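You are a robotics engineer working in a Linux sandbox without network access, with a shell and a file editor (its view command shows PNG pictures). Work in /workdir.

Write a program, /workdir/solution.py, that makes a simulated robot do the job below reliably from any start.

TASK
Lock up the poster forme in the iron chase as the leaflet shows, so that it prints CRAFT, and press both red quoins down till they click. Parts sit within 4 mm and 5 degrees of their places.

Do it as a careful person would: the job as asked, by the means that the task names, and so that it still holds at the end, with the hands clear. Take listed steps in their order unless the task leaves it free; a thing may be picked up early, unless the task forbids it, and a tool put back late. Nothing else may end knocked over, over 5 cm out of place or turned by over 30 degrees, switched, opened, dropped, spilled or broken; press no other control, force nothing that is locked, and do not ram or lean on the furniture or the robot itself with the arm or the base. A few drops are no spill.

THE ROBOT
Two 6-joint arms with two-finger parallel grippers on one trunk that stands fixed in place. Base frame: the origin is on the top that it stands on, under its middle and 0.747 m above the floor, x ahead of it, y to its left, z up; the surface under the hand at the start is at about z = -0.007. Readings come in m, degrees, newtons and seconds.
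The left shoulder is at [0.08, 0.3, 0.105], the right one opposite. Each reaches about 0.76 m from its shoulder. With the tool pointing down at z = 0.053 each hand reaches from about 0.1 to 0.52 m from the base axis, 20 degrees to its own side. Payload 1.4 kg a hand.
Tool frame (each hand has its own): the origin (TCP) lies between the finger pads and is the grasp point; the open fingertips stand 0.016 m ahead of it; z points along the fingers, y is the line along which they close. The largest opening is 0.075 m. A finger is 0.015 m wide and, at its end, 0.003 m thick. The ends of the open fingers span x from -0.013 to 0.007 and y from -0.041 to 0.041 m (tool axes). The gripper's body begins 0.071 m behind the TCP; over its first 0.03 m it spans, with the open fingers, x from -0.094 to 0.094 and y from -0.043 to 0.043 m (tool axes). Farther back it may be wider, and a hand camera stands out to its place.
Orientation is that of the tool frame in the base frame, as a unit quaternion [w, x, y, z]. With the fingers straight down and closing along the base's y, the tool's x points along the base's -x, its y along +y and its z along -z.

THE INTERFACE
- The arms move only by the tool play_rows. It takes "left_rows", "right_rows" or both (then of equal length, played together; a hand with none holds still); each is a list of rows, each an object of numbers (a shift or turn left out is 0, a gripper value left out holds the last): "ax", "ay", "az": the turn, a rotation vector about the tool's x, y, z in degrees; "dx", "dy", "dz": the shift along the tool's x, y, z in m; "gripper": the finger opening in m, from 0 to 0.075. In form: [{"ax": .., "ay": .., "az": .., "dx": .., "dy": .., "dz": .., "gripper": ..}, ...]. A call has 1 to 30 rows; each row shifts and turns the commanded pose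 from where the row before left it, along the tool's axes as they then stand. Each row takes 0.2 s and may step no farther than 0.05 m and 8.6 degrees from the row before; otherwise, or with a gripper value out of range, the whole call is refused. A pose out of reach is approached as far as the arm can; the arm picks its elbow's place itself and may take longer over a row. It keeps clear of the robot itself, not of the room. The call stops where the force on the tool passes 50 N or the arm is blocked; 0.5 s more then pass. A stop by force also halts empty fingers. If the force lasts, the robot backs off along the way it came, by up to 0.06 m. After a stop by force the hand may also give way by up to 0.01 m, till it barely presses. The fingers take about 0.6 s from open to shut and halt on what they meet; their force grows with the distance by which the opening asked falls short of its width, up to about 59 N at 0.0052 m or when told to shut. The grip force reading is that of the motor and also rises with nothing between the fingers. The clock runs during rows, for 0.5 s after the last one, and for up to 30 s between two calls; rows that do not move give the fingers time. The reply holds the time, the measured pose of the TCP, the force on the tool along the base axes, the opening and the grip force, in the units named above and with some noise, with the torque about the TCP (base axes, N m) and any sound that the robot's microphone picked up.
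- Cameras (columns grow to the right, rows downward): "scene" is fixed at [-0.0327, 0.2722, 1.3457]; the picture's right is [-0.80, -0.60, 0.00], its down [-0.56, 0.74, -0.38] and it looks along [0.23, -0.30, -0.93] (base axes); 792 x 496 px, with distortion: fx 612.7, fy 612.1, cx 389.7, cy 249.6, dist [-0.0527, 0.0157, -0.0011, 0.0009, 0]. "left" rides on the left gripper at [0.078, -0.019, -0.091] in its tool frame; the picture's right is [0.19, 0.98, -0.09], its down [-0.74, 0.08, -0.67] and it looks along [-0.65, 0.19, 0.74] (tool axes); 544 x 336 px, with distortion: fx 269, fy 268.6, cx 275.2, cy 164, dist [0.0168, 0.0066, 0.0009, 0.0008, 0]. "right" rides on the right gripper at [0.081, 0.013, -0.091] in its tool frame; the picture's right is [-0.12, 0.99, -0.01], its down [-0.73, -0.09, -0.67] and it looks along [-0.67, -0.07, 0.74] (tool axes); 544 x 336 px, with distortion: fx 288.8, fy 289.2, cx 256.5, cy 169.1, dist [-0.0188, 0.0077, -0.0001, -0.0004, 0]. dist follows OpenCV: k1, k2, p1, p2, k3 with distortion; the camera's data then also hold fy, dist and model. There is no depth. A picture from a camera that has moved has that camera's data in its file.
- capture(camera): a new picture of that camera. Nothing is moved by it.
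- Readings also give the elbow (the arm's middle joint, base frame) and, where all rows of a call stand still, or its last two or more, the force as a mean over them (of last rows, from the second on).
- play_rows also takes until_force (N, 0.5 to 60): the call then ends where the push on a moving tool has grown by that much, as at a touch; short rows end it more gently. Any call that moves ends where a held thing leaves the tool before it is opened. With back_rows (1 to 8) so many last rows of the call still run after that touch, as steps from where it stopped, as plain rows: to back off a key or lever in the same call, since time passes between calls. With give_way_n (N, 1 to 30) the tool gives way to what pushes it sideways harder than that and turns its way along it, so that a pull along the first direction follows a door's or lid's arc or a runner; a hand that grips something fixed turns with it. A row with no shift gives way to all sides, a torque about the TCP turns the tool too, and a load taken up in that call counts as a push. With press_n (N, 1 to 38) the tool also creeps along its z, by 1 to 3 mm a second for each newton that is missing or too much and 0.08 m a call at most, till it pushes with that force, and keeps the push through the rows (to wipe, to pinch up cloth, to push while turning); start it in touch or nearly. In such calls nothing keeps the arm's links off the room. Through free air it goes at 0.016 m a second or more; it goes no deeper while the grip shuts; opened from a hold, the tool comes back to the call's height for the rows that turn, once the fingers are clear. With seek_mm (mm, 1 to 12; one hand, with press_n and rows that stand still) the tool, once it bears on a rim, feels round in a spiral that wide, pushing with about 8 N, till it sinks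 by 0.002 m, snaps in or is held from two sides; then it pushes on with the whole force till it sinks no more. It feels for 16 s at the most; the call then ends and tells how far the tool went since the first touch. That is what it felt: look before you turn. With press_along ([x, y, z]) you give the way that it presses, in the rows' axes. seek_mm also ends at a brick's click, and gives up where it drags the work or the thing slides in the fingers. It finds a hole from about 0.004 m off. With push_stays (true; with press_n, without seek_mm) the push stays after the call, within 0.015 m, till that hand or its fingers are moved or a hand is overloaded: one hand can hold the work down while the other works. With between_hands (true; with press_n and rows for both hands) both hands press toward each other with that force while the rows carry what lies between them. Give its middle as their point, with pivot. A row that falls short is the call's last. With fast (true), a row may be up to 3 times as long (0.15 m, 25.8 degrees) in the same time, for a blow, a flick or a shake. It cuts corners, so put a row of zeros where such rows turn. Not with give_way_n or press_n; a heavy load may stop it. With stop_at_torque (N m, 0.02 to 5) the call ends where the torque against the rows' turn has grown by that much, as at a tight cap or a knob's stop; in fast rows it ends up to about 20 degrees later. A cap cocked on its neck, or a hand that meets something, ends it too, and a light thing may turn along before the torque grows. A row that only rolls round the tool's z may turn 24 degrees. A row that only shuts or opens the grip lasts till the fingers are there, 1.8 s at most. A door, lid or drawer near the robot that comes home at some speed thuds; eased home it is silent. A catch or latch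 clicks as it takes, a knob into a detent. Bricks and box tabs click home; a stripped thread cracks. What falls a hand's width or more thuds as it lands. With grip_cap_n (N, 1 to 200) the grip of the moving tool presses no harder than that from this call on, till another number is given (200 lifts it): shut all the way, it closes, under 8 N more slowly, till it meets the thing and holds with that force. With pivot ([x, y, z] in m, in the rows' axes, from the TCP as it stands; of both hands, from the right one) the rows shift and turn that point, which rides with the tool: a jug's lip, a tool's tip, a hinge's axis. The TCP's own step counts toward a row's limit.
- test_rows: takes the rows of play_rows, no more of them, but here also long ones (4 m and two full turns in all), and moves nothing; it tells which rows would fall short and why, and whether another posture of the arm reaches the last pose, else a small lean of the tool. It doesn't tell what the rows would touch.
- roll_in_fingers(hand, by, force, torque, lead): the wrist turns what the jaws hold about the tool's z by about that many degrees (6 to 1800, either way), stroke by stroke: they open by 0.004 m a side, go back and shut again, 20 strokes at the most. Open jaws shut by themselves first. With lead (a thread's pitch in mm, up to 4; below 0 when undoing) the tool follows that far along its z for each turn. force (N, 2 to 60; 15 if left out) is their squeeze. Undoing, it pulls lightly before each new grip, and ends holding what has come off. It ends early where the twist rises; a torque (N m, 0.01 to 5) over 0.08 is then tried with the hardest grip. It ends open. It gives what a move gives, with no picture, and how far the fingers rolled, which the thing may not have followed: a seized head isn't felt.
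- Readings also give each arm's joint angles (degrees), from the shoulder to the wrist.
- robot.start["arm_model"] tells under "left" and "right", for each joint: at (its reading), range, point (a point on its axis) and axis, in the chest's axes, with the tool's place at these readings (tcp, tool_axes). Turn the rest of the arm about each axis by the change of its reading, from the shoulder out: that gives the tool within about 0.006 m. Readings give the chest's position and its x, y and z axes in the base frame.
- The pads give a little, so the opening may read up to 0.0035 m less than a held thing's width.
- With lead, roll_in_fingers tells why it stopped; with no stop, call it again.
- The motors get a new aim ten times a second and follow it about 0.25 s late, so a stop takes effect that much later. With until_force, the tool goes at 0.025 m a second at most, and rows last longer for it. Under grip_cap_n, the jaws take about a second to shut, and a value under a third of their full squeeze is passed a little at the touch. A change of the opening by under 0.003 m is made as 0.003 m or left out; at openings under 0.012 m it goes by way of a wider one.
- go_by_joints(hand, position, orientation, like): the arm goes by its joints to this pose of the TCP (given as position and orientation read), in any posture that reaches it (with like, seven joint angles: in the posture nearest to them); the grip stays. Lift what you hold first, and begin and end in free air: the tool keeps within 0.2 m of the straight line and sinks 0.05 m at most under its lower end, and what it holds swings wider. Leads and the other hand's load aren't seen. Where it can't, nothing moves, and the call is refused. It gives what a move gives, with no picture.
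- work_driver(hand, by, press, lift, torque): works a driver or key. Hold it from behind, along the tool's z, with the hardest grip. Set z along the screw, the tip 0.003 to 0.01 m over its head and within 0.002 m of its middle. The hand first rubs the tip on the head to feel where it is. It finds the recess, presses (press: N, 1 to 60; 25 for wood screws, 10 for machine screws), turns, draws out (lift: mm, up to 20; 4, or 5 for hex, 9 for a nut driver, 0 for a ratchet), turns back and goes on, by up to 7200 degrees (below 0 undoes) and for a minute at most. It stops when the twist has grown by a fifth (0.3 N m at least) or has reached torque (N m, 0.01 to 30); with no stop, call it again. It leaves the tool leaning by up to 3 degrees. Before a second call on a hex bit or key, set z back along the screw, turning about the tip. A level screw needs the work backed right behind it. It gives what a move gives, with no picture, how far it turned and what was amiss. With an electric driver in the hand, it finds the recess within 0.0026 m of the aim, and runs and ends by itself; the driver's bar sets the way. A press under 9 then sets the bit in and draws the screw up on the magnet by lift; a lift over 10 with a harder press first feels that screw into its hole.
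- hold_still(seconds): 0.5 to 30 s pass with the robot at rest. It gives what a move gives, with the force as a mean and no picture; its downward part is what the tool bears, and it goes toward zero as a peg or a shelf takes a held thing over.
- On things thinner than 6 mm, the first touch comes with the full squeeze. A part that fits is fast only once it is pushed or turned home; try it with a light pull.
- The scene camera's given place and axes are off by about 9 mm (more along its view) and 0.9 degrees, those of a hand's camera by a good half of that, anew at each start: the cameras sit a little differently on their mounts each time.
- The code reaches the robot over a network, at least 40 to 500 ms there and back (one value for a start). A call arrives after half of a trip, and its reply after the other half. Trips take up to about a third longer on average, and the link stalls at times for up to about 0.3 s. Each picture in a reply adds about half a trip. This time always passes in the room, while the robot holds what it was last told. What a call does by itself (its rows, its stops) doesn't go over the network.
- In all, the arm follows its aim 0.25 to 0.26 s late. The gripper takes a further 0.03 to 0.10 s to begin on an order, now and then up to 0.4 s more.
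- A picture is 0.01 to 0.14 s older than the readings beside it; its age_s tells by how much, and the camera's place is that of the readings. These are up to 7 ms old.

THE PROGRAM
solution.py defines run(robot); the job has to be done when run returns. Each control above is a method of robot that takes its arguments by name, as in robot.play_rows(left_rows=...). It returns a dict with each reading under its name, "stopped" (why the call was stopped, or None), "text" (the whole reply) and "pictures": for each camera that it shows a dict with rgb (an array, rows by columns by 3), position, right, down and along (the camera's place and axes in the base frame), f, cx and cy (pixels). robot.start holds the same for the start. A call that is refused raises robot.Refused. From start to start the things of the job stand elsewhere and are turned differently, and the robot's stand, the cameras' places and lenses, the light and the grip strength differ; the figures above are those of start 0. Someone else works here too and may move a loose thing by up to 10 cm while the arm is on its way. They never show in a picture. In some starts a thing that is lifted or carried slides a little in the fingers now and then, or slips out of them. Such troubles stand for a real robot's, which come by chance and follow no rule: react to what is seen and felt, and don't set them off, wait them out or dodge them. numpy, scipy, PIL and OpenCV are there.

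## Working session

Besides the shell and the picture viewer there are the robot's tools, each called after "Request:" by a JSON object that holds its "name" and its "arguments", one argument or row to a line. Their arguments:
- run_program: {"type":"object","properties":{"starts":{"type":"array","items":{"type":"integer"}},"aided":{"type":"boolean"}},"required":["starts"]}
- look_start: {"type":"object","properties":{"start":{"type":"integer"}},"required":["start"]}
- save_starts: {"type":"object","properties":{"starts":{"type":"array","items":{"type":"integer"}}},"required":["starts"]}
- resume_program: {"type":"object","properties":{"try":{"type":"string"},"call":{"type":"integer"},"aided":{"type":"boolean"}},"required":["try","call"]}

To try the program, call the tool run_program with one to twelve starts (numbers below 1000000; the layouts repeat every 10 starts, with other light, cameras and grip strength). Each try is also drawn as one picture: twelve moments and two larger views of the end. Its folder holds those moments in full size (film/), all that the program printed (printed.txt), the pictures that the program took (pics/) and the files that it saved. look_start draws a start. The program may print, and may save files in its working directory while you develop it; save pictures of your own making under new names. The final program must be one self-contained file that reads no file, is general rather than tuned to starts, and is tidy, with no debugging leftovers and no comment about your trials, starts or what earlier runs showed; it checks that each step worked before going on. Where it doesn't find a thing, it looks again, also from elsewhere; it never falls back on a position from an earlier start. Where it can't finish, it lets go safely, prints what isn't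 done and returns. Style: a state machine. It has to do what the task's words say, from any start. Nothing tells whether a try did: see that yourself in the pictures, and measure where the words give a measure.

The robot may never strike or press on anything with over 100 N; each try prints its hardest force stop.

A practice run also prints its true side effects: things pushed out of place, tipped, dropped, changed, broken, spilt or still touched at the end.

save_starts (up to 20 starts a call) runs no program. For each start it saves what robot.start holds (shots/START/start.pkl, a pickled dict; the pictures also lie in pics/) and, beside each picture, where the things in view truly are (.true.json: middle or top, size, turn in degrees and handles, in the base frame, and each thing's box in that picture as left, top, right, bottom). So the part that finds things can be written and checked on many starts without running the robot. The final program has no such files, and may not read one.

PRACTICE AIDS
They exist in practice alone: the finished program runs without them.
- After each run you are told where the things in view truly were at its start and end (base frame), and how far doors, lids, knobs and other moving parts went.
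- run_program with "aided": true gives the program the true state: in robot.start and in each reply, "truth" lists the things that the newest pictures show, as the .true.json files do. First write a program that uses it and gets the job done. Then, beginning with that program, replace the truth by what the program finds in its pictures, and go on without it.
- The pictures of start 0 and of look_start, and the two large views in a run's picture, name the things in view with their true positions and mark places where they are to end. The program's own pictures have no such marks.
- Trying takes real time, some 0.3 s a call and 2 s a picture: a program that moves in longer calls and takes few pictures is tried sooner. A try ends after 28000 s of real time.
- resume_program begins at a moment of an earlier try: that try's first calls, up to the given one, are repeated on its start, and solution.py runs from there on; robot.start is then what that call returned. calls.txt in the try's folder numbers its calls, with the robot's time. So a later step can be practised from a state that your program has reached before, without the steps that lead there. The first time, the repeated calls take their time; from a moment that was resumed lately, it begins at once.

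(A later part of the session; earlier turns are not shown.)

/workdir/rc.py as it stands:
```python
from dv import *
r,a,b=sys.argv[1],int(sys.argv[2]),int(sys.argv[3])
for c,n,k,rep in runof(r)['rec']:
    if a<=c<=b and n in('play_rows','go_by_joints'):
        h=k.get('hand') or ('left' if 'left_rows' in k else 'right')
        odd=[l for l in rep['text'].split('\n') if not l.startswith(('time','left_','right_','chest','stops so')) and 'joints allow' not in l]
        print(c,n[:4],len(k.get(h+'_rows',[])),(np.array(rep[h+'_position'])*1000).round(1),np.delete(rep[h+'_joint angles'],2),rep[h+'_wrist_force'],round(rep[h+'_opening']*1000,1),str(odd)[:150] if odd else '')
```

```bash
cd /workdir && export OMP_NUM_THREADS=1 OPENBLAS_NUM_THREADS=1; ./lg.sh 28_201 380 535 v | grep -E "long strip in|=>|\] [A-Z]+ " | tail -32;  python3 rc.py 28_201 509 517; python3 sh.py 28_201 113,115 2 1 1; sed -n 1,30p fr.py; sed -n 95,166p src/a_geo.py
```

```text
[470 892s]       long strip in sup 1.00 n 251 mis 0.07 res 0.16 d (-0.1 -0.1 -0.1) <0.0 0.0 -0.1>
[470 892s]   => side quoin (-0.4 -2.1 1.1)<-0.9> 
[470 892s] SNUG side quoin cpu 83
[474 899s]       long strip in sup 1.00 n 31 mis 0.00 res 0.20 d (-0.0 -0.1 -0.1) <-0.0 -0.0 0.0>
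[474 899s]       long strip in sup 1.00 n 50 mis 0.00 res 0.64 d (0.8 -0.1 -0.1) <0.0 -0.0 -0.0>
[482 915s]       long strip in sup 0.85 n 28 mis 0.00 res 0.22 d (0.3 -0.1 0.0) <-0.0 0.0 -0.1>
[482 915s]       long strip in sup 1.00 n 38 mis 0.00 res 0.70 d (0.0 -0.3 -0.0) <0.0 0.0 -0.3>
[482 915s]   => side quoin (0.2 -0.5 1.3)<-0.3> 
[484 915s] PICK foot quoin cpu 85
[492 931s] SET foot quoin cpu 85
[495 934s] PRINT SET: the right arm stopped: stopped in row 5 (right hand): the held thing left the tool; the commanded pose is now the measured one
[495 934s] RECOVER foot quoin cpu 85
[495 934s] PRINT RECOVER: the long quoin is not where it was
[495 934s] RECOVER foot quoin cpu 85
[495 934s] SEARCH foot quoin cpu 85
[499 939s]       long strip in sup 0.82 n 68 mis 0.01 res 0.36 d (0.2 0.1 0.1) <0.0 -0.0 -0.1>
[499 939s]       long strip in sup 0.80 n 179 mis 0.02 res 0.17 d (-7.2 -0.0 0.0) <0.0 -0.0 0.3>
[499 939s] SEARCH foot quoin cpu 85
[503 942s]       long strip in sup 0.85 n 67 mis 0.01 res 0.36 d (0.2 0.0 0.0) <0.0 -0.0 -0.0>
[503 942s]       long strip in sup 1.00 n 228 mis 0.02 res 0.14 d (-0.6 -0.0 0.0) <0.0 -0.0 -0.0>
[503 942s] FALL long quoin score 0.71 topples 0 (184.8 -346.5 -0.9) yaw 85 tilt 1 TRUE 
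[503 942s] SNUG foot strip cpu 91
[508 958s]       long strip in sup 0.99 n 99 mis 0.00 res 0.27 d (-0.4 0.0 0.0) <0.0 0.0 -0.0>
[508 958s]       long strip in NONE sight 0.94
[516 975s] PRINT SNUG: the right hand is held up
[516 975s] RECOVER foot strip cpu 93
[519 977s] PICK foot quoin cpu 94
[528 1001s] SET foot quoin cpu 95
[532 1010s]       long strip in sup 1.00 n 97 mis 0.01 res 0.33 d (0.4 0.0 0.1) <0.0 0.0 -0.0>
[532 1010s]       long strip in sup 0.81 n 97 mis 0.00 res 0.45 d (-1.0 0.6 -0.0) <-0.0 -0.0 -0.1>
[534 1013s]       long strip in sup 1.00 n 108 mis 0.01 res 0.33 d (-0.3 -0.1 -0.1) <-0.0 0.0 0.1>
[534 1013s]       long strip in sup 0.97 n 93 mis 0.00 res 0.27 d (0.1 0.0 -0.1) <-0.0 0.0 -0.1>
509 play 5 [ 238.2 -242.    45.6] [  58.   -39.9  160.2   47.9  120.2 -105. ] [0.1, -0.3, 0.0] 0.0 
510 play 8 [ 238.  -242.8   25.5] [  57.9  -36.7  164.    41.5  120.2 -105.1] [-0.6, 0.7, 1.7] 0.0 
511 play 10 [ 237.4 -238.3   24.8] [  60.9  -31.8  163.    40.7  122.1 -100.7] [-1.3, -3.1, 0.0] 0.0 
512 play 6 [ 237.3 -238.1   25.4] [  60.9  -32.   162.7   41.2  121.9 -100.8] [0.1, -3.5, 0.4] 0.0 
513 go_b 0 [ 235.7 -239.3   24.9] [  61.   -32.2  162.7   41.8  121.7 -100.5] [0.4, 0.5, -0.9] 0.0 
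514 play 10 [ 237.6 -238.    26.5] [  60.7  -32.6  162.7   41.4  121.9 -101.5] [-0.3, -1.9, -0.5] 0.0 
515 go_b 0 [ 236.7 -239.3   25.7] [  60.6  -32.5  162.7   41.7  121.7 -101.1] [-1.0, -0.5, 0.1] 0.0 
516 go_b 0 [ 236.5 -239.    25.8] [  60.7  -32.6  162.7   41.7  121.7 -101. ] [0.2, -0.7, -0.1] 0.0 
517 play 8 [ 236.4 -240.3   71.9] [  60.5  -38.8  153.9   56.4  121.7 -101.3] [0.6, 1.2, -1.6] 0.0 
# reconstruct commanded joints per call -> fr.pkl
from dv import *;import os;DEC=int(os.environ.get('DEC',2))
def moves(r):
    cmd={};q={};out=[]
    for c,n,k,rep in runof(r)['rec']:
        if n=='go_by_joints':
            h=k['hand'];w,x,y,z=k['orientation'];cmd[h]=frame(Rotation.from_quat([x,y,z,w]).as_matrix(),k['position']);q[h]=inverse(h,tool_reading(rep,h))
        if n=='play_rows':
            h='left' if 'left_rows' in k else 'right';path=[cmd[h]]
            for row in k[h+'_rows']:
                path.append(path[-1]@motion(np.array([round(row.get(a,0),4 if a[0]=='d' else DEC) for a in('ax','ay','az','dx','dy','dz')])*np.repeat([DEG,1],3)))
            cmd[h]=path[-1];q1=inverse(h,tool_reading(rep,h))
            if len(k)==1 and not rep['stopped']: out.append(dict(c=c,h=h,q0=q[h],q1=q1,path=inverse(h,np.array(path)),F=np.array(rep[h+'_wrist_force'])))
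            q[h]=q1
    return out
if __name__=='__main__':
    pickle.dump({r:moves(r) for r in sys.argv[1:]},open('fr.pkl','wb'))


# ---------------------------------------------------------------- kinematics

SIDE = {'left': 1, 'right': -1}
OTHER = {'left': 'right', 'right': 'left'}
SHOULDER = {hand: np.array([0.06, 0.3 * side, 0.1047]) for hand, side in SIDE.items()}
LIMITS = np.radians([[-148, 173], [-88, 118], [24, 175], [-88, 88], [2, 178], [-118, 118]])
DOWN = np.diag([-1.0, 1.0, -1.0])
WRIST_TO_TOOL = frame(DOWN, (-0.044, 0, -0.1663))
TOOL_TO_WRIST = inv(WRIST_TO_TOOL)
LINK_MASSES = np.array([1.47, 0.98, 0.47, 0.4, 0.7])
LINK_CENTRES = np.array([(0, 0, .132, 1), (.12, 0, .054, 1), (.03, 0, -.06, 1), (0, 0, 0, 1), (-.01, 0, -.075, 1)])


def links(hand, q):
    """The frames of the six links and of the tool."""
    s, q = SIDE[hand], np.moveaxis(q, -1, 0)
    chain = [frame(rz(-s * q[0]), SHOULDER[hand]), frame(ry(q[1]), (0.02, 0, 0)),
             frame(ry(q[2] - np.pi / 2), (0, 0, 0.264)), frame(ry(q[3] - np.pi / 2), (0.245, 0, 0.06)),
             frame(rx(s * (q[4] - np.pi / 2)), (0, 0, -0.074)), frame(rz(s * q[5])), WRIST_TO_TOOL]
    return np.stack(list(itertools.accumulate(chain, np.matmul)), -3)


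def forward(hand, q):
    return links(hand, q)[..., -1, :, :]


def inverse(hand, T):
    """The joint angles for a tool pose. Beyond the arm's length the elbow comes out straight."""
    s = SIDE[hand]
    wrist = T @ TOOL_TO_WRIST
    x, y, z = np.moveaxis(wrist[..., :3, 3] - SHOULDER[hand], -1, 0)
    heading = np.arctan2(y, x)
    M = rz(-heading) @ wrist[..., :3, :3]
    pitch, spin = np.arctan2(M[..., 0, 2], M[..., 2, 2]), np.arctan2(M[..., 1, 0], M[..., 1, 1])
    roll = -np.arcsin(np.clip(M[..., 1, 2], -1, 1))
    r, z = np.hypot(x, y) - 0.02 + 0.074 * np.sin(pitch), z + 0.074 * np.cos(pitch)
    upper, fore = 0.264, np.hypot(0.245, 0.06)
    bend = np.arccos(np.clip((r * r + z * z - upper ** 2 - fore ** 2) / (2 * upper * fore), -1, 1))
    shoulder = np.arctan2(r, z) - np.arctan2(fore * np.sin(bend), upper + fore * np.cos(bend))
    elbow = bend + np.arctan2(0.06, 0.245)
    return np.stack([-s * heading, shoulder, elbow, pitch - shoulder - elbow + np.pi, s * roll + np.pi / 2, s * spin], -1)


def joint_axes(hand, L):
    s = SIDE[hand]
    return np.stack([sign * L[..., k, :3, axis] for k, (sign, axis) in
                     enumerate([(-s, 2), (1, 1), (1, 1), (1, 1), (s, 0), (s, 2)])], -2)


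def gravity_torque(hand, q):
    L = links(hand, q)
    axes = joint_axes(hand, L)
    centres = (L[..., 1:6, :3, :] @ LINK_CENTRES[..., None])[..., 0]
    carried = LINK_MASSES * (np.arange(1, 6) >= np.arange(6)[:, None])
    moment = carried @ centres - carried.sum(1)[:, None] * L[..., :6, :3, 3]
    return 9.81 * (moment[..., 0] * axes[..., 1] - moment[..., 1] * axes[..., 0])


def tool_reading(reply, hand):
    w, x, y, z = reply[hand + '_orientation']
    return frame(Rotation.from_quat([x, y, z, w]).as_matrix(), reply[hand + '_position'])


def joint_reading(reply, hand):
    return np.radians(np.delete(reply[hand + '_joint angles'], 2))


def camera_reading(picture):
    axes = np.array([picture['right'], picture['down'], picture['along']]).T
    return frame(Rotation.from_matrix(axes).as_matrix(), picture['position'])
```

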